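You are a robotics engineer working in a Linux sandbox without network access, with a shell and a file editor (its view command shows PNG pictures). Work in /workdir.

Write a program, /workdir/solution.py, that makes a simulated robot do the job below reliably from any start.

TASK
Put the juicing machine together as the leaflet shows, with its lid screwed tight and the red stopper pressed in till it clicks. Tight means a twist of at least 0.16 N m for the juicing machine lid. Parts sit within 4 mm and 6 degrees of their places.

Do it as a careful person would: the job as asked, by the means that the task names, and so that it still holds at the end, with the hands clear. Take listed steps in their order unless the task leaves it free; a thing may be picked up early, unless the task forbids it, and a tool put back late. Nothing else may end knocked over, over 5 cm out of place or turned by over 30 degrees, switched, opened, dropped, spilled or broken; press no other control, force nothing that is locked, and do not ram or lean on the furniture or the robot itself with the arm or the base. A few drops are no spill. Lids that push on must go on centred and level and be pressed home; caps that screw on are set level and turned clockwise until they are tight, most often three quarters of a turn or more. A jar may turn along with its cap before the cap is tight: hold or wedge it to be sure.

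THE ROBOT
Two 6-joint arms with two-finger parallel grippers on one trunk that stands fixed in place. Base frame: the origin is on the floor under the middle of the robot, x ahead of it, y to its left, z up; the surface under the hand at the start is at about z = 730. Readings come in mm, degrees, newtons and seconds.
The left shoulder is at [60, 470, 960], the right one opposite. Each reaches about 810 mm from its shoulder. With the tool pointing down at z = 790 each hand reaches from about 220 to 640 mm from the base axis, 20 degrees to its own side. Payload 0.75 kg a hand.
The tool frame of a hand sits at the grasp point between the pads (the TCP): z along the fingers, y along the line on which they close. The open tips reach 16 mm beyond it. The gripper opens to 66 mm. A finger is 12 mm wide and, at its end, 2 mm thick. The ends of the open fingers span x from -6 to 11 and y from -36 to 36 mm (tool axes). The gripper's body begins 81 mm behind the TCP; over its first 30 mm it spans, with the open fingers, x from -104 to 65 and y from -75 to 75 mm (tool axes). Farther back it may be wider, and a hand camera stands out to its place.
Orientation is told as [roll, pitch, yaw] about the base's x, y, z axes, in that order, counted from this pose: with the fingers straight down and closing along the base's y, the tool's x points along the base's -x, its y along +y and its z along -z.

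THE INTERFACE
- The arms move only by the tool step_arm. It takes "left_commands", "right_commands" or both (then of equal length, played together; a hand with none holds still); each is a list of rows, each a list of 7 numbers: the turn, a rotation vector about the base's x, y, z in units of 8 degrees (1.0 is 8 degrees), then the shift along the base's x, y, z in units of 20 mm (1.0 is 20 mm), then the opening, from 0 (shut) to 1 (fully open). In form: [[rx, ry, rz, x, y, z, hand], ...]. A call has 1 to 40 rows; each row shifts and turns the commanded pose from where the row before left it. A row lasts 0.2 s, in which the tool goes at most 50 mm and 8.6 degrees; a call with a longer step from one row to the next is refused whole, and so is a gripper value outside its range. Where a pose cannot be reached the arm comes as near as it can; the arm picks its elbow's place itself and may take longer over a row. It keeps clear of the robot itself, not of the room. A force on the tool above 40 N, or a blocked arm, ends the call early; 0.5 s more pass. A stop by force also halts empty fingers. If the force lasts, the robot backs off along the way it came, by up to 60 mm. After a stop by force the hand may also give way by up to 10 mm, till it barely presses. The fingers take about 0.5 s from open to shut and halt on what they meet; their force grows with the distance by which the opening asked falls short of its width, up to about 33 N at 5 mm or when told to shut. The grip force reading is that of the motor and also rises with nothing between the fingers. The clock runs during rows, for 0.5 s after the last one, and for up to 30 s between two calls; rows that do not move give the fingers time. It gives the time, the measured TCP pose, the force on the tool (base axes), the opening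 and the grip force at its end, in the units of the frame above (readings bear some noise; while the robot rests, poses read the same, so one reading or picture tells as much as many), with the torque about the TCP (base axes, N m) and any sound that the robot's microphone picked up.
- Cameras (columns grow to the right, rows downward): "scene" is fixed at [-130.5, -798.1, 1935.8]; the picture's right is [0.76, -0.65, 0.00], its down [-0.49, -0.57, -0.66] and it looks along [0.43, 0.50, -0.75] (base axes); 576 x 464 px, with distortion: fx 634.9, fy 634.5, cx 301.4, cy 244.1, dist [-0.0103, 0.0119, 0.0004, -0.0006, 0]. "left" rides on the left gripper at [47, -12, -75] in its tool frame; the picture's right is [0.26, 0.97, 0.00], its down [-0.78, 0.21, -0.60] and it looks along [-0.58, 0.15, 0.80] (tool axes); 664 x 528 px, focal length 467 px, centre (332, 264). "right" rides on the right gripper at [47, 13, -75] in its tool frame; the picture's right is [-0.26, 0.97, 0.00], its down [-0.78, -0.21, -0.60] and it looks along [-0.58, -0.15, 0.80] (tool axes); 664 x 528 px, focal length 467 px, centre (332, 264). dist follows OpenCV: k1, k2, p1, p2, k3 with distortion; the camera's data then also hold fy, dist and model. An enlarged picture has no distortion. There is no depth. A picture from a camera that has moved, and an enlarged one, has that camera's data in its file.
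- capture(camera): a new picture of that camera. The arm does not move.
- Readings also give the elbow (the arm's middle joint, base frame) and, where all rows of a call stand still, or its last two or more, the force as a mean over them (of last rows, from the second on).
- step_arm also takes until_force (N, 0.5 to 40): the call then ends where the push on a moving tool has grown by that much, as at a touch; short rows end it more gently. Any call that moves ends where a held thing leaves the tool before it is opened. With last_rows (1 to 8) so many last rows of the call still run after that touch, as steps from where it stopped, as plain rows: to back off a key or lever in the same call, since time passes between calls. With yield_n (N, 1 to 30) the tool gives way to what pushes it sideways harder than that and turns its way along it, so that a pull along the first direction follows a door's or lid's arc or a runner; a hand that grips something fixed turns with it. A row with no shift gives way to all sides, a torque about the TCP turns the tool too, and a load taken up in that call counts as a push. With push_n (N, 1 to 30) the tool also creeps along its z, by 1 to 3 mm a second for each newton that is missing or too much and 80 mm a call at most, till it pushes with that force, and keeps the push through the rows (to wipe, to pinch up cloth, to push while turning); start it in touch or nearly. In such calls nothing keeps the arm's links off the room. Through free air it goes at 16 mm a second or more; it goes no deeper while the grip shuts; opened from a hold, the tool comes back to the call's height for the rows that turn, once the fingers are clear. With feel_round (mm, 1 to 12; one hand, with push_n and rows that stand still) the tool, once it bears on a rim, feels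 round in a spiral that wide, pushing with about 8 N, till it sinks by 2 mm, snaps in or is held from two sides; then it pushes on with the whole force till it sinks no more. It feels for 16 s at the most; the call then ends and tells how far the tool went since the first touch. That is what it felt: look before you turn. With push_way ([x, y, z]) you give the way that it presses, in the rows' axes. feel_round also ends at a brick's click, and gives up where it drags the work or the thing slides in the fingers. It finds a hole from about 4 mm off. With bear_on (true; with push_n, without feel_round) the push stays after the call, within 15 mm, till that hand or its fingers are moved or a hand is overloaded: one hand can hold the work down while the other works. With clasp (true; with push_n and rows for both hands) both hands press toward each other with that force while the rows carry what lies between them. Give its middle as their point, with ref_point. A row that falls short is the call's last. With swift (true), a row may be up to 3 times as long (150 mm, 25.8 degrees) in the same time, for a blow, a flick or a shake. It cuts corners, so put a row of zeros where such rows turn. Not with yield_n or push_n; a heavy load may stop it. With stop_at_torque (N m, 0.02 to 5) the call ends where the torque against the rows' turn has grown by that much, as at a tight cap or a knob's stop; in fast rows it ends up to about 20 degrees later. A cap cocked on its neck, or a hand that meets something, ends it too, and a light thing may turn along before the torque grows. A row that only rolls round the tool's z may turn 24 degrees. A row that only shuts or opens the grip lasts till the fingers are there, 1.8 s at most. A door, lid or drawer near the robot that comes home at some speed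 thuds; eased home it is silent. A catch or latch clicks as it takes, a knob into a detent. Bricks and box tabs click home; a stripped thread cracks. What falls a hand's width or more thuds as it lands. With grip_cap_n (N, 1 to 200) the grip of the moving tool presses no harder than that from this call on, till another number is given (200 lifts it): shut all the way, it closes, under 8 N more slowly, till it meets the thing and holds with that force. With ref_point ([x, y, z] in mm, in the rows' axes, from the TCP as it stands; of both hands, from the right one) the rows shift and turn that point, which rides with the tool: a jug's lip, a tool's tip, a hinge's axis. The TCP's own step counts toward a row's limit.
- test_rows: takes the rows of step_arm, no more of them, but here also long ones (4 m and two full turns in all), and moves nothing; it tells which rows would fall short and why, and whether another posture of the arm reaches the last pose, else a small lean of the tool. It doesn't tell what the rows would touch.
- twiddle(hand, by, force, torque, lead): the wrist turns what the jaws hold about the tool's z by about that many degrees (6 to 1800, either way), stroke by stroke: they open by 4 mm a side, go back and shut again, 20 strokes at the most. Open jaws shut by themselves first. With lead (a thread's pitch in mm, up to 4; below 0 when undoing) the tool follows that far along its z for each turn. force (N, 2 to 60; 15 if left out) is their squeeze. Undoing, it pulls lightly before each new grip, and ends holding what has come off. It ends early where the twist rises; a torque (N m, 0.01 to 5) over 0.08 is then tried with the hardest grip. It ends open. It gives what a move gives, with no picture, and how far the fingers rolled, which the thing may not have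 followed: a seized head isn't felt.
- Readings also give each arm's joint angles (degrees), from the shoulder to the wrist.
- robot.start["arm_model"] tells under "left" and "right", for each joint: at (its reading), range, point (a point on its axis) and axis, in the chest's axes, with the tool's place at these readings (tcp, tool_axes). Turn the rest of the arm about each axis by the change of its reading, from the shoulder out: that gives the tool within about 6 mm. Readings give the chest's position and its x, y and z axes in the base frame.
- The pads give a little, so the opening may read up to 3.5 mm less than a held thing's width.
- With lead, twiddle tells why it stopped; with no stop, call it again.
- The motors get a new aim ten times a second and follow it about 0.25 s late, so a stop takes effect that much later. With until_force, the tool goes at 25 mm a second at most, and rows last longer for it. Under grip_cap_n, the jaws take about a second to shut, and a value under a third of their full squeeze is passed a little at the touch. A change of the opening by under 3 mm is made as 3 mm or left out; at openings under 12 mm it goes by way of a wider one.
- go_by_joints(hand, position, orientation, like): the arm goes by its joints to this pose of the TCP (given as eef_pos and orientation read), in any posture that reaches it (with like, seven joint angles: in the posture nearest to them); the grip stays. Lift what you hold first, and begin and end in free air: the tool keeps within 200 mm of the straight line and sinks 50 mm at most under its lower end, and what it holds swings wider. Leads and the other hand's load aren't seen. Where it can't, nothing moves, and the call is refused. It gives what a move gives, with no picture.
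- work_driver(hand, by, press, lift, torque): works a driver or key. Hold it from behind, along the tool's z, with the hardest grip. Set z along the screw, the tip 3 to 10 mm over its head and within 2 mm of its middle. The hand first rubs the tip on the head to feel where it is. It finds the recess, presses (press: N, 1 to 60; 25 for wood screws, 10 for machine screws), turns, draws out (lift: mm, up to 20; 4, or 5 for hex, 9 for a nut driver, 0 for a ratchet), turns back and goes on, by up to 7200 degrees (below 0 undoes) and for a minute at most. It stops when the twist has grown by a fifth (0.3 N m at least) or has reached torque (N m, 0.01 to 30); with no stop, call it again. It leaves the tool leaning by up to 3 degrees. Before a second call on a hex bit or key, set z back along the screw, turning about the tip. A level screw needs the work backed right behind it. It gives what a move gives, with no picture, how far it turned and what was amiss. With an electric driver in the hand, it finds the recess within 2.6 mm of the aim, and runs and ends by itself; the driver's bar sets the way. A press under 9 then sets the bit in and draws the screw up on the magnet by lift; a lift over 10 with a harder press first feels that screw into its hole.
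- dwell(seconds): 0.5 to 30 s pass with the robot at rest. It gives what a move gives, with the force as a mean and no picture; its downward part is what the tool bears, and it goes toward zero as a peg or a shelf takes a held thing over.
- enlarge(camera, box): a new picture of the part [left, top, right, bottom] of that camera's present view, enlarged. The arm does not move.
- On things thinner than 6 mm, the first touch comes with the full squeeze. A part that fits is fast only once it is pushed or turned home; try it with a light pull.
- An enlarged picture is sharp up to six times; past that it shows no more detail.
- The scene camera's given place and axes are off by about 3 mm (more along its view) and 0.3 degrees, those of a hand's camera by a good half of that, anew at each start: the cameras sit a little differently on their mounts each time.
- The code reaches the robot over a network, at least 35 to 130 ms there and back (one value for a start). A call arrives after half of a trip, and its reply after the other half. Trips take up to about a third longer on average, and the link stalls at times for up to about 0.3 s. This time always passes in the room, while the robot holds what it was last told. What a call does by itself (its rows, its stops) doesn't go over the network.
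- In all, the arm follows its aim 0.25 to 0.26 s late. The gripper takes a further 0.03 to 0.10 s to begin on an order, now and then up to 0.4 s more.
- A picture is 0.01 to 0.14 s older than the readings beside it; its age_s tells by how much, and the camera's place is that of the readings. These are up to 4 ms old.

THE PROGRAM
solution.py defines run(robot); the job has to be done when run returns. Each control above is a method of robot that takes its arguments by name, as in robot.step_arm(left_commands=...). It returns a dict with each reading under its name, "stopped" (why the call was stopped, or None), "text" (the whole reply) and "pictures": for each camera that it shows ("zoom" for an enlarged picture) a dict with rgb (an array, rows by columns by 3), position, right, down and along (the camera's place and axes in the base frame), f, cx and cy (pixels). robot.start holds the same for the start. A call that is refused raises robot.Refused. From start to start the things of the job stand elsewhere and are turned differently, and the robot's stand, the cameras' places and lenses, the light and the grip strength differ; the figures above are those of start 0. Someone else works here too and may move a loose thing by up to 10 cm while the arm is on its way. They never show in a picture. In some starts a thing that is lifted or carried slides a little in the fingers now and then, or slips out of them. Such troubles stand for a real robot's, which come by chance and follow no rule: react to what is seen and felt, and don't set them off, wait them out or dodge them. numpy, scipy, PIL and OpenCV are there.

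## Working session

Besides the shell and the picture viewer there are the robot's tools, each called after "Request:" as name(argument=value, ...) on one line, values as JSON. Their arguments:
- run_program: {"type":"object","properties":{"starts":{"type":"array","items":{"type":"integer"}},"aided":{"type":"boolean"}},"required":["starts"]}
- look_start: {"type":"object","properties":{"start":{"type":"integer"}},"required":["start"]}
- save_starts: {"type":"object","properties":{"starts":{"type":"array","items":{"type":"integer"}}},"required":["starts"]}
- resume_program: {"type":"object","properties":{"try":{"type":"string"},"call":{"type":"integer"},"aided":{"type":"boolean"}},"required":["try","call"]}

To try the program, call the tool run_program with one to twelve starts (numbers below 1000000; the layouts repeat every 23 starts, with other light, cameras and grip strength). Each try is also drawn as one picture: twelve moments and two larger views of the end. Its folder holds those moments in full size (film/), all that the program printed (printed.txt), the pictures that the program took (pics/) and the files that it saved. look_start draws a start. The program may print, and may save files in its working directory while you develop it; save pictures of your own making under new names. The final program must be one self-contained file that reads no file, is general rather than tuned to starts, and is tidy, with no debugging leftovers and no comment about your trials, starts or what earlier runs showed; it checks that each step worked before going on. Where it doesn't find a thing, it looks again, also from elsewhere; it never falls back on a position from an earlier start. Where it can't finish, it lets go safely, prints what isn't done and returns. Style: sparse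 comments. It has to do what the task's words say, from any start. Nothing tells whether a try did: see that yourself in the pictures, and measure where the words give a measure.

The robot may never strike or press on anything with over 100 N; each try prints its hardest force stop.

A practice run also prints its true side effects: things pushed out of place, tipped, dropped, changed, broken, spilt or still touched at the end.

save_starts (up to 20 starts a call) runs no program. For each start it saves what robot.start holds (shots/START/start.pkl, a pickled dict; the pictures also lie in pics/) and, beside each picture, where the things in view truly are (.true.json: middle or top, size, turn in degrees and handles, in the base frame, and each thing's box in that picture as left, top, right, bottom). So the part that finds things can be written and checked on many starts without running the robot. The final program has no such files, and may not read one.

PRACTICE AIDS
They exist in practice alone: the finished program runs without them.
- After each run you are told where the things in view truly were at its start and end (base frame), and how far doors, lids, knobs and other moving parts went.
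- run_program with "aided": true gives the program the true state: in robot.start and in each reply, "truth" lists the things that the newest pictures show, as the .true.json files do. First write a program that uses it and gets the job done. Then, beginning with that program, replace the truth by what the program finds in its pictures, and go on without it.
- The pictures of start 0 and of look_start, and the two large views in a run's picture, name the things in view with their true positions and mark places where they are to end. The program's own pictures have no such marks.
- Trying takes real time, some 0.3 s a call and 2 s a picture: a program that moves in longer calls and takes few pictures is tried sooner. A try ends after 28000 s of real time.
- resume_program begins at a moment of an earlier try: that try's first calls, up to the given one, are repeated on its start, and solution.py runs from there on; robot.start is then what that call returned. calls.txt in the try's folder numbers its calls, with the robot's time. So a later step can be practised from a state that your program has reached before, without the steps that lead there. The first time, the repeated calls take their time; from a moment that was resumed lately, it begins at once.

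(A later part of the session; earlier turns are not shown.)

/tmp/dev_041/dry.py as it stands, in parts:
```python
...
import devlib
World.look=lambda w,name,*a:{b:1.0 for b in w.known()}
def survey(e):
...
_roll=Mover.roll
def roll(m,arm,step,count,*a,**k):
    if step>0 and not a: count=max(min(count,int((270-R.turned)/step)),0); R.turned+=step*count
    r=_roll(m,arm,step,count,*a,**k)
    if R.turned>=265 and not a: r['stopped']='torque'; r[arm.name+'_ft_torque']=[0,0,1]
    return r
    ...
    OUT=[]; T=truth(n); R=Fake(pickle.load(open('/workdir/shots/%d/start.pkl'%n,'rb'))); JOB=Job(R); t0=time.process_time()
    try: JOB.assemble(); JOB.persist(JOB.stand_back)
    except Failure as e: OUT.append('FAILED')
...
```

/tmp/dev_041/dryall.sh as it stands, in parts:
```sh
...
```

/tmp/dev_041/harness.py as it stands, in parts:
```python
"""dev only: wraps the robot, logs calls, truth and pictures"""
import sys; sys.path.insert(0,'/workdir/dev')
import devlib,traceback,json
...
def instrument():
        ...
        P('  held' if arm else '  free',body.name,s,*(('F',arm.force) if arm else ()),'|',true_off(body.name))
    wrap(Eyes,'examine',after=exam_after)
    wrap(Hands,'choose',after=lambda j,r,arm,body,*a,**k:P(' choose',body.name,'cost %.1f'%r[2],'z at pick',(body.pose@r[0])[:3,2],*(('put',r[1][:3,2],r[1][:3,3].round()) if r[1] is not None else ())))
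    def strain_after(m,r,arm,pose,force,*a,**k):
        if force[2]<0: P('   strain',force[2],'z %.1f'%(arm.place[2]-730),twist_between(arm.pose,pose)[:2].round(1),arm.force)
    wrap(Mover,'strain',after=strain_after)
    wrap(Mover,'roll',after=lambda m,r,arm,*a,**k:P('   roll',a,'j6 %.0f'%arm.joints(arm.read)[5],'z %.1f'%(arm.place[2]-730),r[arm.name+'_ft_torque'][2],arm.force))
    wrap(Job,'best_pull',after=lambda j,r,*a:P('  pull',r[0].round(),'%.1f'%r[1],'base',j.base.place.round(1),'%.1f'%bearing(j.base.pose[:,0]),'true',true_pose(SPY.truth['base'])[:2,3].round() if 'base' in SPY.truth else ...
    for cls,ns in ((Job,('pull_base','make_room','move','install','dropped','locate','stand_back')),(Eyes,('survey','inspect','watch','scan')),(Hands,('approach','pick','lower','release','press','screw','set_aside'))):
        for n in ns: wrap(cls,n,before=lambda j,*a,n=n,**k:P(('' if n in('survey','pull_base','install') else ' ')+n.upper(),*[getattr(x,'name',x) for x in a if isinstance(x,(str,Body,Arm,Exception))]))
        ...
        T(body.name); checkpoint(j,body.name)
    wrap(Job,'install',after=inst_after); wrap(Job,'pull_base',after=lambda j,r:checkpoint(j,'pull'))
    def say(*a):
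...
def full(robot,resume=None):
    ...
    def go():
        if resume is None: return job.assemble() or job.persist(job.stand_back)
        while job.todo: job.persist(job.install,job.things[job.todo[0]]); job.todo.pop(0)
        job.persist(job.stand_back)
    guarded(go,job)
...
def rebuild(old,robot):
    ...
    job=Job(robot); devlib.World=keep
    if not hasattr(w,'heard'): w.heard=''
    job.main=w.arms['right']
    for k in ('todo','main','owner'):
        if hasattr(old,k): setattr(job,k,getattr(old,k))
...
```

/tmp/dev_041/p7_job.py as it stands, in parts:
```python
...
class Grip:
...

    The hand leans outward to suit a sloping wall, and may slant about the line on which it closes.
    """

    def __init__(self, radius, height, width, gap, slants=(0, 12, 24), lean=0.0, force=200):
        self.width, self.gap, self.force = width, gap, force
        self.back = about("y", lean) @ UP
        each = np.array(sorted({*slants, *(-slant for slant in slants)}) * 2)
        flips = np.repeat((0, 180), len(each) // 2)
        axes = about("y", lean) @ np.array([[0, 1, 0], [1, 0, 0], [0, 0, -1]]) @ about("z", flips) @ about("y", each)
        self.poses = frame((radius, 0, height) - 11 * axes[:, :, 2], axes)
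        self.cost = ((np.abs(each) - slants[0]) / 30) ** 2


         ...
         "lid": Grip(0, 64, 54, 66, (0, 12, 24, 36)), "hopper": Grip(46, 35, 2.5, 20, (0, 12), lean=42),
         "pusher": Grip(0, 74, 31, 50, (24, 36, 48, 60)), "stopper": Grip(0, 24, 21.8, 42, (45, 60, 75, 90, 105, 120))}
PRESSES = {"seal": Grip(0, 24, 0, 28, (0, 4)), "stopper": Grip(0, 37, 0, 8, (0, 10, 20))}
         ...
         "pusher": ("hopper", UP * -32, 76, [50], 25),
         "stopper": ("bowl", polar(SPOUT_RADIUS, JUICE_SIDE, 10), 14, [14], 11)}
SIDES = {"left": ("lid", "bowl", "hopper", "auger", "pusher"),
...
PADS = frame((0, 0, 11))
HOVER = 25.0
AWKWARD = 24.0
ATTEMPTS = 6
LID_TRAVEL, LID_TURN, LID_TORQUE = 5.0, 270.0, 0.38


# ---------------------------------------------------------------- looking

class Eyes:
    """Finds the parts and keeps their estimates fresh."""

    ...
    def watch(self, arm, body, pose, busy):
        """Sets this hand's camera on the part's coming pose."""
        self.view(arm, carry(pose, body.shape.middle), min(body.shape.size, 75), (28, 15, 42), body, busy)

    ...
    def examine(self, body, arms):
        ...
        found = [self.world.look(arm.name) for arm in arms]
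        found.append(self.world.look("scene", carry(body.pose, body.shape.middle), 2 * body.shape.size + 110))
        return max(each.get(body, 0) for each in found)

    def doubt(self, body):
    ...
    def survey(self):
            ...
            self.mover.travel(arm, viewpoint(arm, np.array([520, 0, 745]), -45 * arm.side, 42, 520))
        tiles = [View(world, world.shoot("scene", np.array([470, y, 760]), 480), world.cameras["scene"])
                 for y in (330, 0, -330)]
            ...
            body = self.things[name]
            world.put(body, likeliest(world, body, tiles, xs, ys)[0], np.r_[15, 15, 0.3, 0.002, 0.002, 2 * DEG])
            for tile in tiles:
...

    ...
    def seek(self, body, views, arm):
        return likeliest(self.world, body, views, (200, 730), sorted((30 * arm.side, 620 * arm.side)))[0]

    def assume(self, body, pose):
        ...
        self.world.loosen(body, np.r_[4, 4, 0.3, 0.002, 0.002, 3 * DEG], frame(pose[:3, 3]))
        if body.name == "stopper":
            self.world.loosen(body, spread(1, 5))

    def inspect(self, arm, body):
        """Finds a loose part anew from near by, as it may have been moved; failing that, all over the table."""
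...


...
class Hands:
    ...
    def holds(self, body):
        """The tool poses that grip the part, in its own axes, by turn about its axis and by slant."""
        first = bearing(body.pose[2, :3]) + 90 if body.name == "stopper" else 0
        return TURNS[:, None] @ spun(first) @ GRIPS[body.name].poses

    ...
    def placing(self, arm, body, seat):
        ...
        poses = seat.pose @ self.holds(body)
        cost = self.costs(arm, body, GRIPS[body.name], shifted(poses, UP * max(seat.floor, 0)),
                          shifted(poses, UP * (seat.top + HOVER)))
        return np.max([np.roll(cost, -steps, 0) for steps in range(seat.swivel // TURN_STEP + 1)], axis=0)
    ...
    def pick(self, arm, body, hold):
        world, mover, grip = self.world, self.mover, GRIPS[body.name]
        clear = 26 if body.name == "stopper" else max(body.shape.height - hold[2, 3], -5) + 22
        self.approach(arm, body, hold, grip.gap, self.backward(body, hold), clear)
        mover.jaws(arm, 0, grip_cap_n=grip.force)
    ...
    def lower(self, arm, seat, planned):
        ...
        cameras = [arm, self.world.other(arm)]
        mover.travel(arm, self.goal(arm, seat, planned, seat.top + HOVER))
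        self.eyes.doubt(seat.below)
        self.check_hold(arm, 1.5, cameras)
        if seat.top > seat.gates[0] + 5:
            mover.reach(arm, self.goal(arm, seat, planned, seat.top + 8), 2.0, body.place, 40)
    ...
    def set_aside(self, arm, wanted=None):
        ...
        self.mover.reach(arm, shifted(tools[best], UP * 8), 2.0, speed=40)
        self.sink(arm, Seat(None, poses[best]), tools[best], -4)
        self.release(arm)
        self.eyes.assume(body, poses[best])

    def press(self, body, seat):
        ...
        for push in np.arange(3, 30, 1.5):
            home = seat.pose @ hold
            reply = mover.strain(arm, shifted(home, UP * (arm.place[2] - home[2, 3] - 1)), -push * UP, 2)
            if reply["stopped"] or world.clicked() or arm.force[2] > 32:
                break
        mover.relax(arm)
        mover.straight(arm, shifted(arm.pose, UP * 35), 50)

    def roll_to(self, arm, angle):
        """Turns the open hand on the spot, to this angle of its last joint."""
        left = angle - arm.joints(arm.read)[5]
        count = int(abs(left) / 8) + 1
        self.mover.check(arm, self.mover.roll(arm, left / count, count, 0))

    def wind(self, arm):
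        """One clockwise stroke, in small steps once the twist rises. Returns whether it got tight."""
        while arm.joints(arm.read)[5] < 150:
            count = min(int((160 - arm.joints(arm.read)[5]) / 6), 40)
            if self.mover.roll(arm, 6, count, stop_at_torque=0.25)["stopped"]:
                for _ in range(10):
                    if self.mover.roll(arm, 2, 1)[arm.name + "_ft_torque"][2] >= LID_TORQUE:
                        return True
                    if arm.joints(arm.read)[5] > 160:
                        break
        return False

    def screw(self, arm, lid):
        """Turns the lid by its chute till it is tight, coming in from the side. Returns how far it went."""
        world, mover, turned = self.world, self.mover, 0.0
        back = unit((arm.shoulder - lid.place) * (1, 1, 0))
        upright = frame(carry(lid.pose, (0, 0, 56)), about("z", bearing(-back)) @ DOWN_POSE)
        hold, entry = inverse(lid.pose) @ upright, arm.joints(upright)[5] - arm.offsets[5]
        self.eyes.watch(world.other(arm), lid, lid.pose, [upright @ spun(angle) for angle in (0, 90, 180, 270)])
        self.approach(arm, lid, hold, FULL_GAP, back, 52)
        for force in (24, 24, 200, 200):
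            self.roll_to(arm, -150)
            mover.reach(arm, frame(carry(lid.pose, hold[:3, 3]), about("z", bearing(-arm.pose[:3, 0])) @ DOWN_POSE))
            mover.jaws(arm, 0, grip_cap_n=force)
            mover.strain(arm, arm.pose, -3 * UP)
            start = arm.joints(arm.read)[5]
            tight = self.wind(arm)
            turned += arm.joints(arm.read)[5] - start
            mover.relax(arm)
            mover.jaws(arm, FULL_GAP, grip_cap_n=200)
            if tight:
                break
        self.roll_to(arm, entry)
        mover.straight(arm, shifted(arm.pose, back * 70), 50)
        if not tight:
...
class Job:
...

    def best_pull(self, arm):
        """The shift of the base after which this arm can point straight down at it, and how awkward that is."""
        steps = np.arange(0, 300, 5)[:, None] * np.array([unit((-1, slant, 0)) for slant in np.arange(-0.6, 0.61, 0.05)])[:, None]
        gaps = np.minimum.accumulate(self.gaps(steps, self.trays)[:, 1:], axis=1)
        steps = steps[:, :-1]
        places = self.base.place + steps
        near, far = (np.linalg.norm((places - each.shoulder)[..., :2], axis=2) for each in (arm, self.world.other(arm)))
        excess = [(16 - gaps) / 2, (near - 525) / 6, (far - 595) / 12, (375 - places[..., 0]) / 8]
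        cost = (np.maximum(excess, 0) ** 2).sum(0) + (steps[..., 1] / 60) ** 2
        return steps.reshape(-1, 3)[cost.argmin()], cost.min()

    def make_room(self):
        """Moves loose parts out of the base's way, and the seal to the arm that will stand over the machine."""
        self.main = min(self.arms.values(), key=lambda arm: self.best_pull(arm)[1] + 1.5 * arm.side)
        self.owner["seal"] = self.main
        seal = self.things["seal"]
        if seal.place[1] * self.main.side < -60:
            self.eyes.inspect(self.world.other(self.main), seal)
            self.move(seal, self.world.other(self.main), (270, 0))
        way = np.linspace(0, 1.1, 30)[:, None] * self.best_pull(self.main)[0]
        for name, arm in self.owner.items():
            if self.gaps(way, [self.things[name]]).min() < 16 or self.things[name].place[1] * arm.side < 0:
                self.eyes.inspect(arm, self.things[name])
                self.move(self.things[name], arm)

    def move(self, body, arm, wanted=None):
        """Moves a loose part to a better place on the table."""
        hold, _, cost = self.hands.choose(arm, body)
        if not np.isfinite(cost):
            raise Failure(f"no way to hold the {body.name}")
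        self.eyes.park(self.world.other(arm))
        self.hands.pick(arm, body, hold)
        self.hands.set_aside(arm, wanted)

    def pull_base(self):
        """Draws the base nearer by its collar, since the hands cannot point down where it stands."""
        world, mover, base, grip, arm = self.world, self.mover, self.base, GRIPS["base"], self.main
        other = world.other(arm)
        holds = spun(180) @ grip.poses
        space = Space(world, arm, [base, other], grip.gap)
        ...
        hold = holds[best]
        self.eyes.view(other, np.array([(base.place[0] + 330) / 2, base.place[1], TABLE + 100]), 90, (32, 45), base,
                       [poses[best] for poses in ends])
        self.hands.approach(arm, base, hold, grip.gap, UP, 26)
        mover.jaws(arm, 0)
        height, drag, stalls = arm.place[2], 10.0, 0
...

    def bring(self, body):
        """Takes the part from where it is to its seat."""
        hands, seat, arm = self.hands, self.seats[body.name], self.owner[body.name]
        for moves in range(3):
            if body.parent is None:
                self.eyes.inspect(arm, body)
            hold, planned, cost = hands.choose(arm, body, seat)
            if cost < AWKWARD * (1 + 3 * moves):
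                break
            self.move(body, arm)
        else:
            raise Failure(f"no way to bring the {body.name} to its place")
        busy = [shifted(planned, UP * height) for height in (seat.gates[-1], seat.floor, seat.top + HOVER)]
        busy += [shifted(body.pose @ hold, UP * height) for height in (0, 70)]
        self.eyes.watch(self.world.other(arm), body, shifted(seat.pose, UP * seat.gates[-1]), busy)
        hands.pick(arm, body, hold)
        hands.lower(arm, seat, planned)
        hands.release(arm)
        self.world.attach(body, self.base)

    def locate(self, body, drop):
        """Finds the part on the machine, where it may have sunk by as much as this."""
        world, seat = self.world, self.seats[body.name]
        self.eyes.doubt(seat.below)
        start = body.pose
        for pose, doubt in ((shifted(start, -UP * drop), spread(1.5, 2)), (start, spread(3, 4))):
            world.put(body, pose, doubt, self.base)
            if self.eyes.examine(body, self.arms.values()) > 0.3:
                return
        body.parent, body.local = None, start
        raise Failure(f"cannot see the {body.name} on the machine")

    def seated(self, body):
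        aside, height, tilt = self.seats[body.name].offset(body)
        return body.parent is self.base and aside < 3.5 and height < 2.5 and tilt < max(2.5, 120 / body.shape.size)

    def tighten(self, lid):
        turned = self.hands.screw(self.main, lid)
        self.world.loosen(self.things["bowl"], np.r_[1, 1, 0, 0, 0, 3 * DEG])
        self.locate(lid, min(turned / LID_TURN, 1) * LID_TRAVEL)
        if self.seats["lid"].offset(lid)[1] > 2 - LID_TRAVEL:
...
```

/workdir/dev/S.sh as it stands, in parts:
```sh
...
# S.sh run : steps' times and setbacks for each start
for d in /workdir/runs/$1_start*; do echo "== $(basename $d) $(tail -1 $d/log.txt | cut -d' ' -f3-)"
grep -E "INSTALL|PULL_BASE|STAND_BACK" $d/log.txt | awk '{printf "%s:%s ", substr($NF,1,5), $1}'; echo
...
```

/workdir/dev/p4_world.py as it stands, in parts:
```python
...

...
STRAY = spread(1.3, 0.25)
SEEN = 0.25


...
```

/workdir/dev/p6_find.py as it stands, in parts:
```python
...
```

```bash
cd /workdir; ls runs/041_start7/pics | grep png | sort -n | tail -42 | head -16 | tr '\n' ' '; ls runs/041_start7 | grep -v '^o' | tr '\n' ' '; sed -n '965,972p' runs/041_start7/calls.txt | cut -c1-120; df -h /workdir | tail -1
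```

```text
1079_left.png 1080_zoom.png 1088_left.png 1089_right.png 1090_left.png 1091_zoom.png 1094_left.png 1095_right.png 1096_left.png 1097_zoom.png 1109_left.png 1110_right.png 1111_zoom.png 1112_left.png 1113_right.png 1114_zoom.png calls.pkl calls.txt ck_auger.pkl ck_beaker.pkl ck_bowl.pkl ck_cage.pkl ck_cup.pkl ck_end.pkl ck_hopper.pkl ck_lid.pkl ck_pull.pkl ck_pusher.pkl ck_seal.pkl ck_sieve.pkl ck_stopper.pkl ck_strainer.pkl film film.png log.txt pics printed.txt solution.py 965 1069.2 s capture
966 1069.5 s capture
967 1069.8 s enlarge
968 1073.8 s step_arm
969 1073.8 s capture
970 1074.2 s capture
971 1076.0 s step_arm
972 1079.4 s step_arm
/dev/vda        252G  8.6G   73G  11% /
```

```bash
cd /workdir; ls runs/041_start7/pics | grep png | grep -E '^9[6-9]' | tr '\n' ' '; grep -E "capture|enlarge" runs/041_start7/calls.txt | awk '$1>=955 && $1<1000{printf "%s:%s ",$1,$4}'; echo; cat runs/041_start7/pics/967_left.json | head -c 500
```

```text
961_left.png 962_right.png 963_zoom.png 967_left.png 968_right.png 969_zoom.png 972_left.png 973_left.png 975_right.png 977_left.png 978_zoom.png 983_left.png 984_zoom.png 990_left.png 991_zoom.png 993_left.png 994_right.png 995_zoom.png 999_left.png 960:capture 961:capture 962:enlarge 965:capture 966:capture 967:enlarge 969:capture 970:capture 973:capture 975:capture 976:enlarge 979:capture 980:enlarge 984:capture 985:enlarge 987:capture 988:capture 989:enlarge 993:capture 994:capture 995:enlarge 
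{"position": [340.6, 184.0, 1129.8], "right": [0.5249, -0.5327, 0.6639], "down": [-0.8154, -0.0909, 0.5717], "along": [-0.2442, -0.8414, -0.4821], "f": 467.0, "cx": 332.0, "cy": 264.0, "age_s": 0.025}
```

```bash
cd /workdir; cat > dev/replay.py <<'EOF'
"""offline helpers: pictures of a run by call number, and the world at a checkpoint brought forward by the readings"""
import sys; sys.path.insert(0,'/workdir/dev')
import devlib,json
from devlib import *
import harness
def pictures(run):
    d='/workdir/runs/'+run; calls=[l.split() for l in open(d+'/calls.txt')]
    shots=[int(c[0]) for c in calls if c[-1] in('capture','enlarge')]
    files=sorted((f for f in glob.glob(d+'/pics/*.png') if not os.path.basename(f).startswith('000')),key=lambda f:int(os.path.basename(f).split('_')[0]))
    assert len(files)==len(shots),(len(files),len(shots))
    return dict(zip(shots,files))
def data(f):
    c=json.load(open(f[:-4]+'.json')); c['rgb']=cv2.imread(f)[...,::-1]; return c
def world_at(run,ck,call):
    """the checkpoint's world, moved on by the readings up to this call"""
    d='/workdir/runs/'+run; n0,old=pickle.load(open(d+'/ck_%s.pkl'%ck,'rb')); job=harness.rebuild(old,None); w=job.world
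    for k,a,r in pickle.load(open(d+'/calls.pkl','rb'))[n0:call]:
        if k=='step_arm': w.note(r)
    return job
def shot(w,run,call,name):
    p=Picture(data(pictures(run)[call])); p.camera=w.cameras[name]
    if name in w.arms: w.moved(w.arms[name],p.pose@inverse(w.mounts[name]))
    w.picture=p; return p
EOF
python3 - <<'EOF'
import re
s=open('/workdir/dev/harness.py').read()
s=s.replace("    if not hasattr(w,'heard'): w.heard=''\n","""    if not hasattr(w,'seen'):
        w.seen=set()
        for a in w.arms.values(): a.sag=SAG
        for b in w.things.values(): b.fallen=False
""")
open('/workdir/dev/harness.py','w').write(s)
EOF
cat > /tmp/t1.py <<'EOF'
import sys; sys.path.insert(0,'/workdir/dev')
from replay import *
import __main__
for k in dir(devlib):
    if not k.startswith('__'): setattr(__main__,k,getattr(devlib,k))
ims=[]
for run in ['041_start%d'%i for i in (7,2,3,6,8,9,13,16)]:
    L=open('/workdir/runs/'+run+'/log.txt').read().split('INSTALL stopper')[1].split('\n')
    call=int([l for l in L if ' look ' in l][0].split('#')[1].split()[0])
    job=world_at(run,'pusher',call); w=job.world; p=shot(w,run,call,'right'); b=w.things['stopper']; e=job.eyes
    w.fit(p,[x for x in w.known() if x is not b])
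    v=View(w,p,w.cameras['right']); before=b.pose; t=time.time()
    pose,sc=likeliest(w,b,[v],*(b.middle[:2,None]+(-130,130))); t=time.time()-t
    m=carry(pose,(0,0,22.7)); flip=frame(m)@spun(180)@frame(-m)@pose
    out=[]
    for q in (before,pose,flip):
        e.assume(b,q); s=w.fit(p,[b]).get(b,0); out.append('%.2f@%.0f'%(s,bearing(b.pose[:,2])))
        E,_=w.edges(p,[b]); u=p.project(p.camera.pose,m)[0].astype(int); im=draw(p,E,s=3); u=np.clip(u*3,100,None); ims.append(im[u[1]-100:u[1]+100,u[0]-100:u[0]+100])
    print(run,call,'%.2f %.1fs'%(sc,t),out)
tile(ims,6,s=.8)
EOF
python3 /tmp/t1.py
```

```text
041_start7 969 0.48 0.5s ['0.67@-158', '0.67@-157', '0.37@25']
041_start2 908 0.45 0.5s ['0.62@-41', '0.62@-41', '0.42@139']
041_start3 802 0.28 0.6s ['0.50@105', '0.50@105', '0.35@-72']
041_start6 748 0.54 0.5s ['0.66@101', '0.63@101', '0.38@-79']
041_start8 722 0.35 0.5s ['0.67@-92', '0.67@-92', '0.42@88']
041_start9 695 0.52 0.5s ['0.70@167', '0.69@167', '0.39@-13']
041_start13 731 0.51 0.5s ['0.75@-132', '0.74@-132', '0.39@48']
041_start16 807 0.30 0.4s ['0.43@-103', '0.61@78', '0.40@-103']
```

```bash
cd /workdir; python3 - <<'EOF'
def edit(path, pairs):
    s=open(path).read()
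    for a,b in pairs:
        assert s.count(a)==1,(s.count(a),a)
        s=s.replace(a,b)
    open(path,'w').write(s)
open('/workdir/dev/ed.py','w').write('''def edit(path, pairs):
    path='/workdir/dev/'+path; s=open(path).read()
    for a,b in pairs:
        assert s.count(a)==1,(s.count(a),a)
        s=s.replace(a,b)
    open(path,'w').write(s)
def between(path,start,end,new):
    path='/workdir/dev/'+path; s=open(path).read()
    assert s.count(start)==1,(s.count(start),start)
    i=s.index(start); j=s.index(end,i+1) if end else len(s)
    open(path,'w').write(s[:i]+new+s[j:])
''')
import sys; sys.path.insert(0,'/workdir/dev')
from ed import *
edit('p6_find.py',[('that best explains the views, with its score."""','that best explains the views."""'),
("return max(results, key=lambda result: result[1])","return max(results, key=lambda result: result[1])[0]")])
edit('p7_job.py',[
('''    The hand leans outward to suit a sloping wall, and may slant about the line on which it closes.
    """

    def __init__(self, radius, height, width, gap, slants=(0, 12, 24), lean=0.0, force=200):
        self.width, self.gap, self.force = width, gap, force
        self.back = about("y", lean) @ UP
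        each = np.array(sorted({*slants, *(-slant for slant in slants)}) * 2)
''','''    The hand leans outward to suit a sloping wall, and may slant about the line on which it closes.
    The spare slant only serves to set a fallen part right again.
    """

    def __init__(self, radius, height, width, gap, slants=(0, 12, 24), lean=0.0, force=200, spare=55):
        self.radius, self.width, self.gap, self.force = radius, width, gap, force
        self.back = about("y", lean) @ UP
        each = np.array(sorted({sign * slant for slant in (*slants, spare) for sign in (-1, 1)}) * 2)
'''),
("self.cost = ((np.abs(each) - slants[0]) / 30) ** 2","self.cost = ((np.abs(each) - slants[0]) / 30) ** 2 + 30 * (np.abs(each) == spare)"),
('''"pusher": Grip(0, 74, 31, 50, (24, 36, 48, 60)), "stopper": Grip(0, 24, 21.8, 42, (45, 60, 75, 90, 105, 120))}''',
'''"pusher": Grip(0, 74, 31, 50, (24, 36, 48, 60), spare=75),
         "stopper": Grip(0, 24, 21.8, 42, (45, 60, 75, 90, 105, 120), spare=135)}'''),
('''polar(SPOUT_RADIUS, JUICE_SIDE, 10), 14, [14], 11)}''','''polar(SPOUT_RADIUS, JUICE_SIDE, 11.7), 12.3, [12.3], 9)}'''),
('''world.shoot("scene", np.array([470, y, 760]), 480)''','''world.shoot("scene", np.array([470, y, 760]), 480)'''),
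("likeliest(world, body, tiles, xs, ys)[0], np.r_[15, 15, 0.3, 0.002, 0.002, 2 * DEG])","likeliest(world, body, tiles, xs, ys), np.r_[15, 15, 0.3, 0.002, 0.002, 2 * DEG])"),
("sorted((30 * arm.side, 620 * arm.side)))[0]","sorted((30 * arm.side, 620 * arm.side)))"),
('''found.append(self.world.look("scene", carry(body.pose, body.shape.middle), 2 * body.shape.size + 110))
        return max(each.get(body, 0) for each in found)
''','''found.append(self.world.look("scene", body.middle, 2 * body.shape.size + 110))
        return max(each.get(body, 0) for each in found)

    def confirm(self, body, arms):
        """Makes sure that a thing at rest has not been moved."""
        if body not in self.world.seen and self.examine(body, arms) < SEEN / 2:
            body.vague = True
            raise Failure(f"the {body.name} is not where it was")
'''),
])
between('p7_job.py','    def inspect(self, arm, body):','# ------','''    def trial(self, body, view, pose, askew):
        """Fits the thing to the view from this pose. Returns the share of it found."""
        self.assume(body, pose)
        if askew:
            self.world.loosen(body, spread(6, 8))
        return self.world.fit(view.picture, [body]).get(body, 0)

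    def refind(self, body, view):
        """Searches a fresh view round the place where a loose thing was. Returns whether it is found."""
        before, bounds = body.pose, body.middle[:2, None] + (-130, 130)
        tilts = sorted(postures(body), key=lambda tilt: abs(tilt - tilt_of(before)))[:None if body.fallen else 1]
        poses = [before] + [likeliest(self.world, body, [view], *bounds, tilt) for tilt in tilts]
        for askew in (body.fallen, True):
            best = max(poses, key=lambda pose: self.trial(body, view, pose, askew))
            if self.trial(body, view, best, askew) > FOUND:
                body.vague = body.fallen = False
                return True
        self.assume(body, before)
        return False

    def inspect(self, arm, body):
        """Finds a loose thing anew from near by, as it may have been moved; failing that, all over the table."""
        world, size = self.world, np.clip(body.shape.size, 50, 100)
        for width, dips in ((size, (62, 50, 74)), (110, (74, 62, 50)), (size, (50, 62, 74))):
            body.vague = True
            found = self.view(arm, body.middle, width, dips, body)
            view = View(world, world.picture, world.cameras[arm.name])
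            if self.refind(body, view):
                for other, share in found.items():
                    if other.name in SEATS and other is not body and not other.parent and share < SEEN / 2 \\
                            and norm(other.place - body.place) < 160:
                        self.refind(other, view)
                return
            if width == 110 and body.name in SEATS:
                self.assume(body, self.seek(body, self.scan(arm), arm))
        raise Failure(f"cannot find the {body.name}")


''')
edit('p4_world.py',[("SEEN = 0.25\n","SEEN, FOUND = 0.25, 0.35\n")])
edit('p7_job.py',[
('''        if body.name == "stopper":
            return UP
        return body.pose[:3, :3] @ about("z", bearing(hold[:3, 3])) @ GRIPS[body.name].back''',
'''        grip = GRIPS[body.name]
        return body.pose[:3, :3] @ about("z", bearing(hold[:3, 3])) @ grip.back if grip.radius else UP'''),
('''first = bearing(body.pose[2, :3]) + 90 if body.name == "stopper" else 0''','''first = bearing(body.pose[2, :3]) + 90 if body.lying else 0'''),
('''        cost = self.costs(arm, body, GRIPS[body.name], shifted(poses, UP * max(seat.floor, 0)),
                          shifted(poses, UP * (seat.top + HOVER)))''','''        cost = self.costs(arm, body, GRIPS[body.name], shifted(poses, UP * max(seat.floor, 0)),
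                          shifted(poses, UP * seat.top + hover(arm, seat)))'''),
('''        if body.name == "stopper":
            take[np.abs(poses[..., 2, 1]) > 0.1] = np.inf''','''        if body.lying:
            take[np.abs(poses[..., 2, 1]) > 0.1 + abs(grip.back[0])] = np.inf'''),
('''        clear = 26 if body.name == "stopper" else max(body.shape.height - hold[2, 3], -5) + 22
        self.approach(arm, body, hold, grip.gap, self.backward(body, hold), clear)''',
'''        back = self.backward(body, hold)
        depth = ((body.shape.corners - hold[:3, 3]) @ body.pose[:3, :3].T @ back).max()
        self.approach(arm, body, hold, grip.gap, back, max(depth, -5) + 23)'''),
('''        mover.travel(arm, self.goal(arm, seat, planned, seat.top + HOVER))
        self.eyes.doubt(seat.below)
        self.check_hold(arm, 1.5, cameras)
''','''        mover.travel(arm, self.goal(arm, seat, planned, seat.top, hover(arm, seat)))
        self.eyes.doubt(seat.below)
        self.check_hold(arm, 1.5, cameras)
        self.eyes.confirm(self.base, cameras)
'''),
('''HOVER = 25.0
''',''),
('''LID_TRAVEL, LID_TURN, LID_TORQUE = 5.0, 270.0, 0.38
''','''LID_TRAVEL, LID_TURN, LID_TORQUE = 5.0, 270.0, 0.38


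def hover(arm, seat):
    """Where a load waits, counted from clear of its seat: the way on from there takes up the shoulder's friction."""
    return 25 * UP + 14 * unit((arm.shoulder - seat.pose[:3, 3]) * (1, 1, 0))
'''),
('''        self.sink(arm, Seat(None, poses[best]), tools[best], -4)
        self.release(arm)
        self.eyes.assume(body, poses[best])
''','''        self.let_down(arm)
        self.eyes.assume(body, poses[best])

    def let_down(self, arm):
        """Lowers the load onto whatever is under it, and lets go."""
        body = arm.load
        height = carry(body.pose, body.shape.corners)[:, 2].min() - floor_under(self.world, body.place[None])[0]
        self.sink(arm, Seat(None, shifted(body.pose, -UP * height)), arm.pose, -4)
        self.release(arm)
'''),
('''            home = seat.pose @ hold
            reply = mover.strain(arm, shifted(home, UP * (arm.place[2] - home[2, 3] - 1)), -push * UP, 2)
            if reply["stopped"] or world.clicked() or arm.force[2] > 32:
                break
''','''            home = seat.pose @ hold
            reply = mover.strain(arm, shifted(home, UP * (arm.place[2] - home[2, 3] - 1)), -push * UP, 2)
            sunk = body.name == "seal" and arm.place[2] - home[2, 3] < 3
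            if reply["stopped"] or world.clicked() or arm.force[2] > (22 if sunk else 32):
                break
'''),
])
between('p7_job.py','    def roll_to(self, arm, angle):','    def best_pull','''    def roll_to(self, arm, angle):
        """Turns the open hand on the spot, to this angle of its last joint."""
        left = angle - arm.joints(arm.read)[5]
        count = int(abs(left) / 8) + 1
        self.mover.roll(arm, left / count, count)

    def wind(self, arm):
        """One clockwise stroke, in small steps once the twist rises. Returns whether it got tight."""
        lead = LID_TRAVEL / LID_TURN
        for _ in range(12):
            count = min(int((160 - arm.joints(arm.read)[5]) / 6), 40)
            if count < 2:
                break
            if self.mover.roll(arm, 6, count, lead, stop_at_torque=0.25)["stopped"]:
                for _ in range(10):
                    if self.mover.roll(arm, 2, 1, lead)[arm.name + "_ft_torque"][2] >= LID_TORQUE:
                        return True
                    if arm.joints(arm.read)[5] > 160:
                        break
        return False

    def screw(self, lid):
        """Turns the lid by its chute till it is tight, coming in from the side. Returns how far it went."""
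        world, mover, turned = self.world, self.mover, 0.0
        arm = min(world.arms.values(), key=lambda arm: norm(arm.shoulder - lid.place))
        back = unit((arm.shoulder - lid.place) * (1, 1, 0))
        upright = frame(carry(lid.pose, (0, 0, 45)), about("z", bearing(-back)) @ DOWN_POSE)
        hold, entry = inverse(lid.pose) @ upright, arm.joints(upright)[5] - arm.offsets[5]
        self.eyes.watch(world.other(arm), lid, lid.pose, [upright @ spun(angle) for angle in (0, 90, 180, 270)])
        self.approach(arm, lid, hold, FULL_GAP, back, 52)
        try:
            for force in (24, 24, 200, 200):
                self.roll_to(arm, -150)
                mover.reach(arm, frame(carry(lid.pose, hold[:3, 3]), about("z", bearing(-arm.pose[:3, 0])) @ DOWN_POSE))
                mover.jaws(arm, 0, grip_cap_n=force)
                mover.strain(arm, arm.pose, -3 * UP)
                start = arm.joints(arm.read)[5]
                tight = self.wind(arm)
                turned += arm.joints(arm.read)[5] - start
                mover.relax(arm)
                mover.jaws(arm, FULL_GAP, grip_cap_n=200)
                if tight:
                    return turned
            raise Failure("the lid does not get tight")
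        finally:
            self.roll_to(arm, entry)
            mover.straight(arm, shifted(arm.pose, back * 70), 50)


# ---------------------------------------------------------------- the job

class Job:
    def __init__(self, robot):
        self.world = World(robot)
        self.mover = Mover(self.world)
        self.eyes = Eyes(self.world, self.mover)
        self.hands = Hands(self.world, self.mover, self.eyes)
        self.things, self.arms, self.base = self.world.things, self.world.arms, self.world.things["base"]
        self.seats = {name: Seat(self.things[below], frame(point), *heights)
                      for name, (below, point, *heights) in SEATS.items()}
        self.trays = [self.things[name + " tray"] for name in self.arms]
        self.owner = {name: arm for arm in self.arms.values() for name in SIDES[arm.name]}
        self.todo = list(SEATS)

    def gaps(self, steps, bodies):
        """How near the base's plate comes to these bodies after each of the steps."""
        tree = cKDTree(np.concatenate([carry(body.pose, body.shape.skin(SKIN_STEP))[:, :2] for body in bodies]))
        rim = np.concatenate([np.linspace(a, b, int(norm(b - a) / 8) + 2) for a, b in self.base.shape.lines if a[2] < 5])
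        rim = carry(self.base.pose, rim)[:, :2] + steps[..., None, :2]
        return tree.query(rim, distance_upper_bound=30)[0].min(-1)

''')
between('p7_job.py','    def best_pull(self, arm):','    def move(self','''    def best_pull(self, arm):
        """The shift of the base after which this arm can point straight down at it, and how awkward that is."""
        lengths = np.arange(0, 300, 5)
        steps = lengths[:, None] * np.array([polar(1, angle) for angle in range(0, 360, 3)])[:, None]
        gaps = np.minimum.accumulate(self.gaps(steps, self.trays)[:, 1:], axis=1)
        steps = steps[:, :-1]
        places = self.base.place + steps
        near, far = (np.linalg.norm((places - each.shoulder)[..., :2], axis=2) for each in (arm, self.world.other(arm)))
        excess = [(16 - gaps) / 2, (near - 525) / 6, (far - 595) / 12, (375 - places[..., 0]) / 8]
        cost = (np.maximum(excess, 0) ** 2).sum(0) + (steps[..., 1] / 60) ** 2 + lengths[:-1] / 500
        return steps.reshape(-1, 3)[cost.argmin()], cost.min()

    def place_base(self):
        """Has the base stand where the hands can work on it."""
        main = min(self.arms.values(), key=lambda arm: self.best_pull(arm)[1] + 1.5 * arm.side)
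        if norm(self.best_pull(main)[0]) > 25:
            self.make_room(main)
            self.pull_base(main)

    def make_room(self, main):
        """Moves loose parts out of the base's way, and the seal to the arm that will stand over the machine."""
        seal, other, self.owner["seal"] = self.things["seal"], self.world.other(main), main
        if seal.place[1] * main.side < -60:
            self.eyes.inspect(other, seal)
            self.move(seal, other, (270, 0))
        way = np.linspace(0, 1.1, 30)[:, None] * self.best_pull(main)[0]
        for name in self.todo:
            body, arm = self.things[name], self.owner[name]
            if self.gaps(way, [body]).min() < 16 or body.place[1] * arm.side < 0:
                self.eyes.inspect(arm, body)
                self.move(body, arm)

''')
edit('p7_job.py',[
('''    def pull_base(self):''','''    def pull_base(self, arm):'''),
('''        world, mover, base, grip, arm = self.world, self.mover, self.base, GRIPS["base"], self.main
        other = world.other(arm)
''','''        world, mover, base, grip, other = self.world, self.mover, self.base, GRIPS["base"], self.world.other(arm)
'''),
('''        self.eyes.view(other, np.array([(base.place[0] + 330) / 2, base.place[1], TABLE + 100]), 90, (32, 45), base,
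                       [poses[best] for poses in ends])
''','''        self.eyes.view(other, np.array([(base.place[0] + 330) / 2, base.place[1], TABLE + 100]), 90, (32, 45), base,
                       [poses[best] for poses in ends])
        self.eyes.confirm(base, [other])
'''),
])
between('p7_job.py','    def bring(self, body):',None,'''    def bring(self, body):
        """Takes the part from where it is to its seat."""
        hands, seat, arm = self.hands, self.seats[body.name], self.owner[body.name]
        for moves in range(3):
            if body.parent is None:
                self.eyes.inspect(arm, body)
            if self.seated(body):
                return
            hold, planned, cost = hands.choose(arm, body, seat)
            if cost < AWKWARD * (1 + 3 * moves):
                break
            self.move(body, arm)
        else:
            raise Failure(f"no way to bring the {body.name} to its place")
        busy = [shifted(planned, UP * height) for height in (seat.gates[-1], seat.floor)]
        busy += [shifted(planned, UP * seat.top + hover(arm, seat))]
        busy += [shifted(body.pose @ hold, UP * height) for height in (0, 70)]
        self.eyes.watch(self.world.other(arm), body, shifted(seat.pose, UP * seat.gates[-1]), busy)
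        self.eyes.confirm(self.base, [self.world.other(arm)])
        hands.pick(arm, body, hold)
        hands.lower(arm, seat, planned)
        hands.release(arm)

    def locate(self, body, drop):
        """Finds the part on the machine, where it has likely sunk by this much."""
        world, seat, start = self.world, self.seats[body.name], body.pose
        world.attach(body, self.base)
        self.eyes.doubt(seat.below)
        caught = [seat.offset(body)[1] - gate for gate in seat.gates]
        for sunk, doubt in [(drop, spread(1.5, 2))] + [(sunk, spread(3, 4)) for sunk in [0] + caught if sunk >= 0]:
            world.put(body, shifted(start, -UP * sunk), doubt, self.base)
            if self.eyes.examine(body, self.arms.values()) > 0.3:
                return
        self.fell(body, start[:3, 3])
        raise Failure(f"cannot see the {body.name} on the machine")

    def fell(self, body, point):
        """The part is likely on the table below this point, any way up."""
        self.eyes.assume(body, frame((*point[:2], floor_under(self.world, point[None])[0])) @ resting(body))
        body.fallen = True

    def seated(self, body):
        aside, height, tilt = self.seats[body.name].offset(body)
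        return aside < 3.5 and -LID_TRAVEL - 3 < height < 2.5 and tilt < max(2.5, 120 / body.shape.size)

    def press_home(self, body):
        """The stopper has to click. The seal is silent: it is pressed till it sinks no more."""
        seat = self.seats[body.name]
        for _ in range(3):
            aside, height, _ = seat.offset(body)
            if self.world.clicked() or aside > 4:
                break
            self.hands.press(body, seat)
            self.locate(body, height)
            if body.name == "seal" and height - seat.offset(body)[1] < 3:
                break
        if body.name == "stopper" and not self.world.clicked():
            raise Failure("the stopper does not click")

    def tighten(self, lid):
        turned = self.hands.screw(lid)
        self.world.loosen(self.things["bowl"], np.r_[1, 1, 0, 0, 0, 3 * DEG])
        self.locate(lid, min(turned / LID_TURN, 1) * LID_TRAVEL)
        if self.seats["lid"].offset(lid)[1] > 2 - LID_TRAVEL:
            raise Failure("the lid is not screwed down")

    def install(self, body):
        """Does whatever is still missing for the part to sit in its place."""
        name, seat = body.name, self.seats[body.name]
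        if "bowl" in self.todo:
            self.place_base()
        aside, height, _ = seat.offset(body)
        if not (body.parent and (self.seated(body) or name in PRESSES and aside < 4 and height < seat.engaged)):
            self.world.heard = ""
            self.bring(body)
            self.locate(body, 0 if name in PRESSES else seat.offset(body)[1])
        if name in PRESSES:
            self.press_home(body)
        if not (self.seated(body) or name == "stopper" and seat.offset(body)[1] < 4):
            raise Failure(f"the {name} is not seated")
        if name == "lid":
            self.tighten(body)

    def review(self):
        """Looks again at the parts that stand loosely on the base; one that is gone is due again."""
        for name in ("sieve", "beaker", "cup"):
            body, arm = self.things[name], self.arms["left" if name == "cup" else "right"]
            if name not in self.todo and body not in self.world.seen:
                self.eyes.view(arm, body.middle, 70, (42, 28, 55), body)
                if body not in self.world.seen and self.eyes.examine(body, [arm]) < SEEN / 2:
                    self.world.attach(body, None)
                    self.todo.insert(0, name)

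    def recover(self):
        """Frees the hands after a step that went wrong, and finds the base again if it has been moved."""
        for arm in self.arms.values():
            if arm.opening == 0:
                self.mover.relax(arm)
            if arm.load and not self.hands.holding(arm):
                self.dropped(arm)
            elif arm.opening == 0 and not arm.load:
                self.mover.jaws(arm, min(arm.gap + 20, FULL_GAP), grip_cap_n=200)
                self.mover.straight(arm, shifted(arm.pose, UP * 40), 50)
        moved = self.base.vague
        if moved:
            free = [arm for arm in self.arms.values() if not arm.load]
            self.eyes.inspect(min(free, key=lambda arm: norm(arm.shoulder - self.base.place)), self.base)
        for arm in self.arms.values():
            if arm.load:
                self.hands.set_aside(arm)
        if moved:
            self.review()

    def dropped(self, arm):
        """The load is out of the fingers: it is either on the machine or on the table below the hand."""
        body = arm.load
        aside, height, _ = self.seats[body.name].offset(body)
        self.hands.release(arm)
        if aside < 20:
            self.locate(body, height)
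        else:
            self.fell(body, body.place)

    def persist(self, step):
        for _ in range(ATTEMPTS):
            try:
                self.recover()
                return step()
            except (Failure, self.world.robot.Refused) as failure:
                print(f"setback: {failure}")
        raise Failure(f"gave up after {ATTEMPTS} attempts")

    def next_part(self):
        self.install(self.things[self.todo[0]])
        self.todo.pop(0)

    def assemble(self):
        self.persist(self.eyes.survey)
        for _ in range(2):
            while self.todo:
                self.persist(self.next_part)
            self.persist(self.review)

    def stand_back(self):
        for arm in self.arms.values():
            self.eyes.park(arm)

    def leave(self):
        try:
            self.persist(self.stand_back)
        except Failure:
            for arm in self.arms.values():
                if arm.load:
                    self.hands.let_down(arm)
            raise


def run(robot):
    job = Job(robot)
    for step in (job.assemble, job.leave):
        try:
            step()
        except (Failure, robot.Refused) as failure:
            print(failure)
    print("not done: " + ", ".join(job.todo) if job.todo else "the juicing machine is put together")
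''')
EOF
sed -n '/def pull_base/,/def bring/p' dev/p7_job.py | head -20; grep -n "HOVER" dev/p7_job.py
```

```text
    def pull_base(self, arm):
        """Draws the base nearer by its collar, since the hands cannot point down where it stands."""
        world, mover, base, grip, other = self.world, self.mover, self.base, GRIPS["base"], self.world.other(arm)
        holds = spun(180) @ grip.poses
        space = Space(world, arm, [base, other], grip.gap)
        ends = [pose @ holds for pose in (base.pose, shifted(base.pose, self.best_pull(arm)[0]))]
        best = (2 * grip.cost + sum(space.cost(poses, shifted(poses, UP * 40)) for poses in ends)).argmin()
        hold = holds[best]
        self.eyes.view(other, np.array([(base.place[0] + 330) / 2, base.place[1], TABLE + 100]), 90, (32, 45), base,
                       [poses[best] for poses in ends])
        self.eyes.confirm(base, [other])
        self.hands.approach(arm, base, hold, grip.gap, UP, 26)
        mover.jaws(arm, 0)
        height, drag, stalls = arm.place[2], 10.0, 0
        for _ in range(30):
            step = self.best_pull(arm)[0]
            if norm(step) < 6:
                break
            step = unit(step) * min(norm(step), 22)
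            # The waist is weak, so a base that sticks is rocked along the arm's own line.
```

```bash
cd /workdir; python3 - <<'EOF'
import sys; sys.path.insert(0,'/workdir/dev')
from ed import *
between('p7_job.py','    def place_base(self):','    def move(self','''    def place_base(self):
        """Has the base stand where one arm can point straight down at it; that arm is to have the seal, too."""
        pulls = {arm: self.best_pull(arm) for arm in self.arms.values()}
        due = {arm: norm(step) > 25 for arm, (step, _) in pulls.items()}
        main = self.owner["seal"] = min(pulls, key=lambda arm: pulls[arm][1] + 1.5 * arm.side + 5 * due[arm])
        seal, other = self.things["seal"], self.world.other(main)
        if seal.place[1] * main.side < -60:
            self.eyes.inspect(other, seal)
            self.move(seal, other, (270, 0))
        if due[main]:
            self.make_room(pulls[main][0])
            self.pull_base(main)

    def make_room(self, step):
        """Moves loose parts out of the base's way."""
        for name in self.todo:
            body, arm = self.things[name], self.owner[name]
            if self.gaps(np.linspace(0, 1.1, 30)[:, None] * step, [body]).min() < 16 or body.place[1] * arm.side < 0:
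                self.eyes.inspect(arm, body)
                self.move(body, arm)

''')
edit('p7_job.py',[('''        world.attach(body, self.base)
        self.eyes.doubt(seat.below)
        caught''','''        self.eyes.doubt(seat.below)
        caught'''),
('''            if body.name == "seal" and height - seat.offset(body)[1] < 3:''','''            if height - seat.offset(body)[1] < 3:'''),
('''self.view(arm, carry(pose, body.shape.middle), min(''','''self.view(arm, carry(pose, body.shape.middle), min('''),
])
edit('harness.py',[("after=lambda j,r:checkpoint(j,'pull')","after=lambda j,r,*a:checkpoint(j,'pull')"),
("""        while job.todo: job.persist(job.install,job.things[job.todo[0]]); job.todo.pop(0)
        job.persist(job.stand_back)""","""        job.eyes.survey=lambda:None; job.assemble(); job.leave()"""),
("return job.assemble() or job.persist(job.stand_back)","return job.assemble() or job.leave()"),
("    job.main=w.arms['right']\n",""),("('todo','main','owner')","('todo','owner')"),
("'locate','stand_back'","'locate','stand_back','review'"),
("    wrap(Eyes,'examine',after=exam_after)\n","""    wrap(Eyes,'examine',after=exam_after)
    def refind_after(e,r,body,view): P('  refind',body.name,r,body.place.round(1),'tilt %.0f'%tilt_of(body.pose),'| true',SPY.truth.get(body.name,{}).get('centre'),SPY.truth.get(body.name,{}).get('tilt'))
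    wrap(Eyes,'refind',after=refind_after)
"""),
("    wrap(Job,'best_pull',","    if 0: wrap(Job,'best_pull',"),
])
edit('dry.py',[("World.look=lambda w,name,*a:{b:1.0 for b in w.known()}","World.look=lambda w,name,*a:(w.seen.update(w.known()),[setattr(b,'vague',False) for b in w.known()],{b:1.0 for b in w.known()})[2]\nWorld.clicked=lambda w:JOB.todo[0]=='stopper'"),
("    if step>0 and not a:","    if a:"),("if R.turned>=265 and not a:","if R.turned>=265 and a:"),
("JOB.persist(JOB.stand_back)","JOB.leave()"),
("def roll(m,arm,step,count,*a,**k):\n","def roll(m,arm,step,count,*a,**k):\n"),
("count=max(min(count,int((270-R.turned)/step)),0)","count=max(min(count,int((270-R.turned)/step)),1)"),
])
EOF
time dev/dryall.sh
```

```text
0 base [372.  37.] t 627 cpu 20 move seal 484,-332>285,0; move seal 285,0>255,345
1 base [380.  24.] t 651 cpu 25 move seal 267,-129>285,0; move seal 285,0>300,345
2 base [366.  24.] t 650 cpu 25 move seal 297,-203>285,0; move seal 285,0>405,270
3 base [373. -44.] t 567 cpu 19 r seal 17 @252,-454
4 base [373. -43.] t 580 cpu 22 move seal 260,-98>300,-345
5 base [372.  41.] t 608 cpu 19 move seal 544,-287>285,0; move seal 285,0>285,345
6 base [369. -43.] t 558 cpu 18 r seal 18 @228,-327
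7 base [374.  38.] t 617 cpu 19 move seal 448,-180>285,0; move seal 285,0>285,345
8 base [372. -44.] t 558 cpu 18 
9 base [365.  40.] t 646 cpu 23 move seal 271,-305>270,0; move seal 270,0>255,330
10 base [370. -44.] t 539 cpu 18 
11 base [370.  32.] t 615 cpu 20 move seal 420,-155>285,0; move seal 285,0>405,300
12 base [371.  44.] t 588 cpu 20 move seal 271,-120>285,0; move seal 285,0>285,345
13 base [373. -45.] t 567 cpu 21 
14 base [362. -31.] t 553 cpu 22 
15 base [371. -43.] t 556 cpu 20 
16 base [373.  39.] t 615 cpu 22 move seal 324,-214>285,0; move seal 285,0>255,345
17 base [378. -45.] t 559 cpu 20 
18 base [372. -46.] t 646 cpu 32 move seal 290,-153>315,-345
19 base [369. -42.] t 530 cpu 20 
20 base [373. -44.] t 545 cpu 20 r seal 16 @264,-459
21 base [369. -38.] t 582 cpu 22 move sieve 262,-196>255,-345
22 base [366. -32.] t 556 cpu 23 
real	4m19.104s
user	8m12.103s
sys	0m6.090s
```

```bash
cd /workdir; grep -n -E "SAY|DROPPED|!!|INSPECT|SCAN" runs/039_start17/log.txt | sed 's/  */ /g' | cut -c1-140 | tail -14; ls runs/039_start17/*.pkl; sed -n '/DROPPED/,$p' runs/039_start17/log.txt | head -8 | sed 's/  */ /g' | cut -c1-150
```

```text
264: 311 #255 SCAN left
270: 324 #264 SAY setback: cannot find the bowl inspect:172 < bring:502 < install:546 < persist:584
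272: 324 #264 INSPECT left bowl
277: 326 #269 SCAN left
283: 339 #278 SAY setback: cannot find the bowl inspect:172 < bring:502 < install:546 < persist:584
285: 339 #278 INSPECT left bowl
290: 342 #283 SCAN left
296: 354 #292 SAY setback: cannot find the bowl inspect:172 < bring:502 < install:546 < persist:584
298: 354 #292 INSPECT left bowl
303: 357 #297 SCAN left
309: 369 #306 SAY setback: cannot find the bowl inspect:172 < bring:502 < install:546 < persist:584
311: 369 #306 INSPECT left bowl
316: 372 #311 SCAN left
322: 384 #320 SAY setback: cannot find the bowl inspect:172 < bring:502 < install:546 < persist:584
runs/039_start17/calls.pkl
runs/039_start17/ck_beaker.pkl
runs/039_start17/ck_cup.pkl
runs/039_start17/ck_end.pkl
runs/039_start17/ck_pull.pkl
runs/039_start17/ck_sieve.pkl
 301 #246 DROPPED left
 301 #246 RELEASE left
 302 #247 jaws 24 -> 24.1 0.1
 304 #248 INSTALL bowl
 304 #248 INSPECT left bowl
 305 #249 jaws 66.0 -> 65.5 0.1
 309 #251 look left auger:30 lid:58 hoppe:86 left:59 bowl?0
 309 #252 look left auger:32 lid:59 hoppe:88 left:59 bowl?0
```

```bash
cd /workdir; cat > /tmp/t2.py <<'EOF'
import sys; sys.path.insert(0,'/workdir/dev')
from replay import *
import __main__
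for k in dir(devlib):
    if not k.startswith('__'): setattr(__main__,k,getattr(devlib,k))
run='039_start17'; ims=[]
for call in (251,254,266):
    job=world_at(run,'sieve',call); w=job.world; p=shot(w,run,call,'left'); b=w.things['bowl']; e=job.eyes
    w.fit(p,[x for x in w.known() if x is not b]); job.fell(b,b.place+(10,-15,0))
    v=View(w,p,w.cameras['left']); t=time.time()
    r=e.refind(b,v); print(call,r,b.middle.round(),tilt_of(b.pose),time.time()-t,w.fit(p,[b]).values())
    E,_=w.edges(p,[b]); ims.append(draw(p,E))
tile(ims,3,s=.7)
EOF
python3 /tmp/t2.py; grep bowl runs/039_start17/printed.txt | tail -2 | cut -c1-200
```

```text
251 True [552. 316. 785.] 5.366221180584696 0.2834494113922119 dict_values([np.float64(0.5855084896436806)])
254 True [552. 316. 785.] 5.287972708435287 0.33615636825561523 dict_values([np.float64(0.5697648793472827)])
266 True [552. 316. 784.] 5.799622403900729 0.28209495544433594 dict_values([np.float64(0.5521488084565712)])
```

View /tmp/a.png

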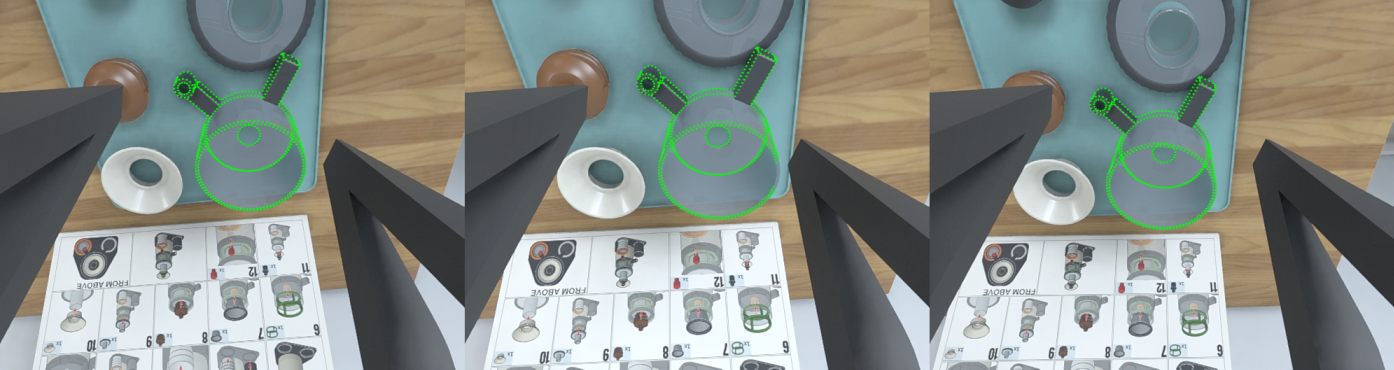

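```bash
cd /workdir; cat > dev/build.py <<'EOF'
import glob
parts=[open(f).read().strip('\n') for f in sorted(glob.glob('/workdir/dev/p[0-9]_*.py'))]
open('/workdir/solution.py','w').write('\n\n\n'.join(parts)+'\n')
EOF
cp dev/sol_full.py solution.py; cat solution.py; rm -rf /tmp/dev_042; cp -r dev /tmp/dev_042
```

```text
import sys; sys.path.insert(0,'/workdir/dev')
from harness import *
def run(robot):
    full(robot)
```

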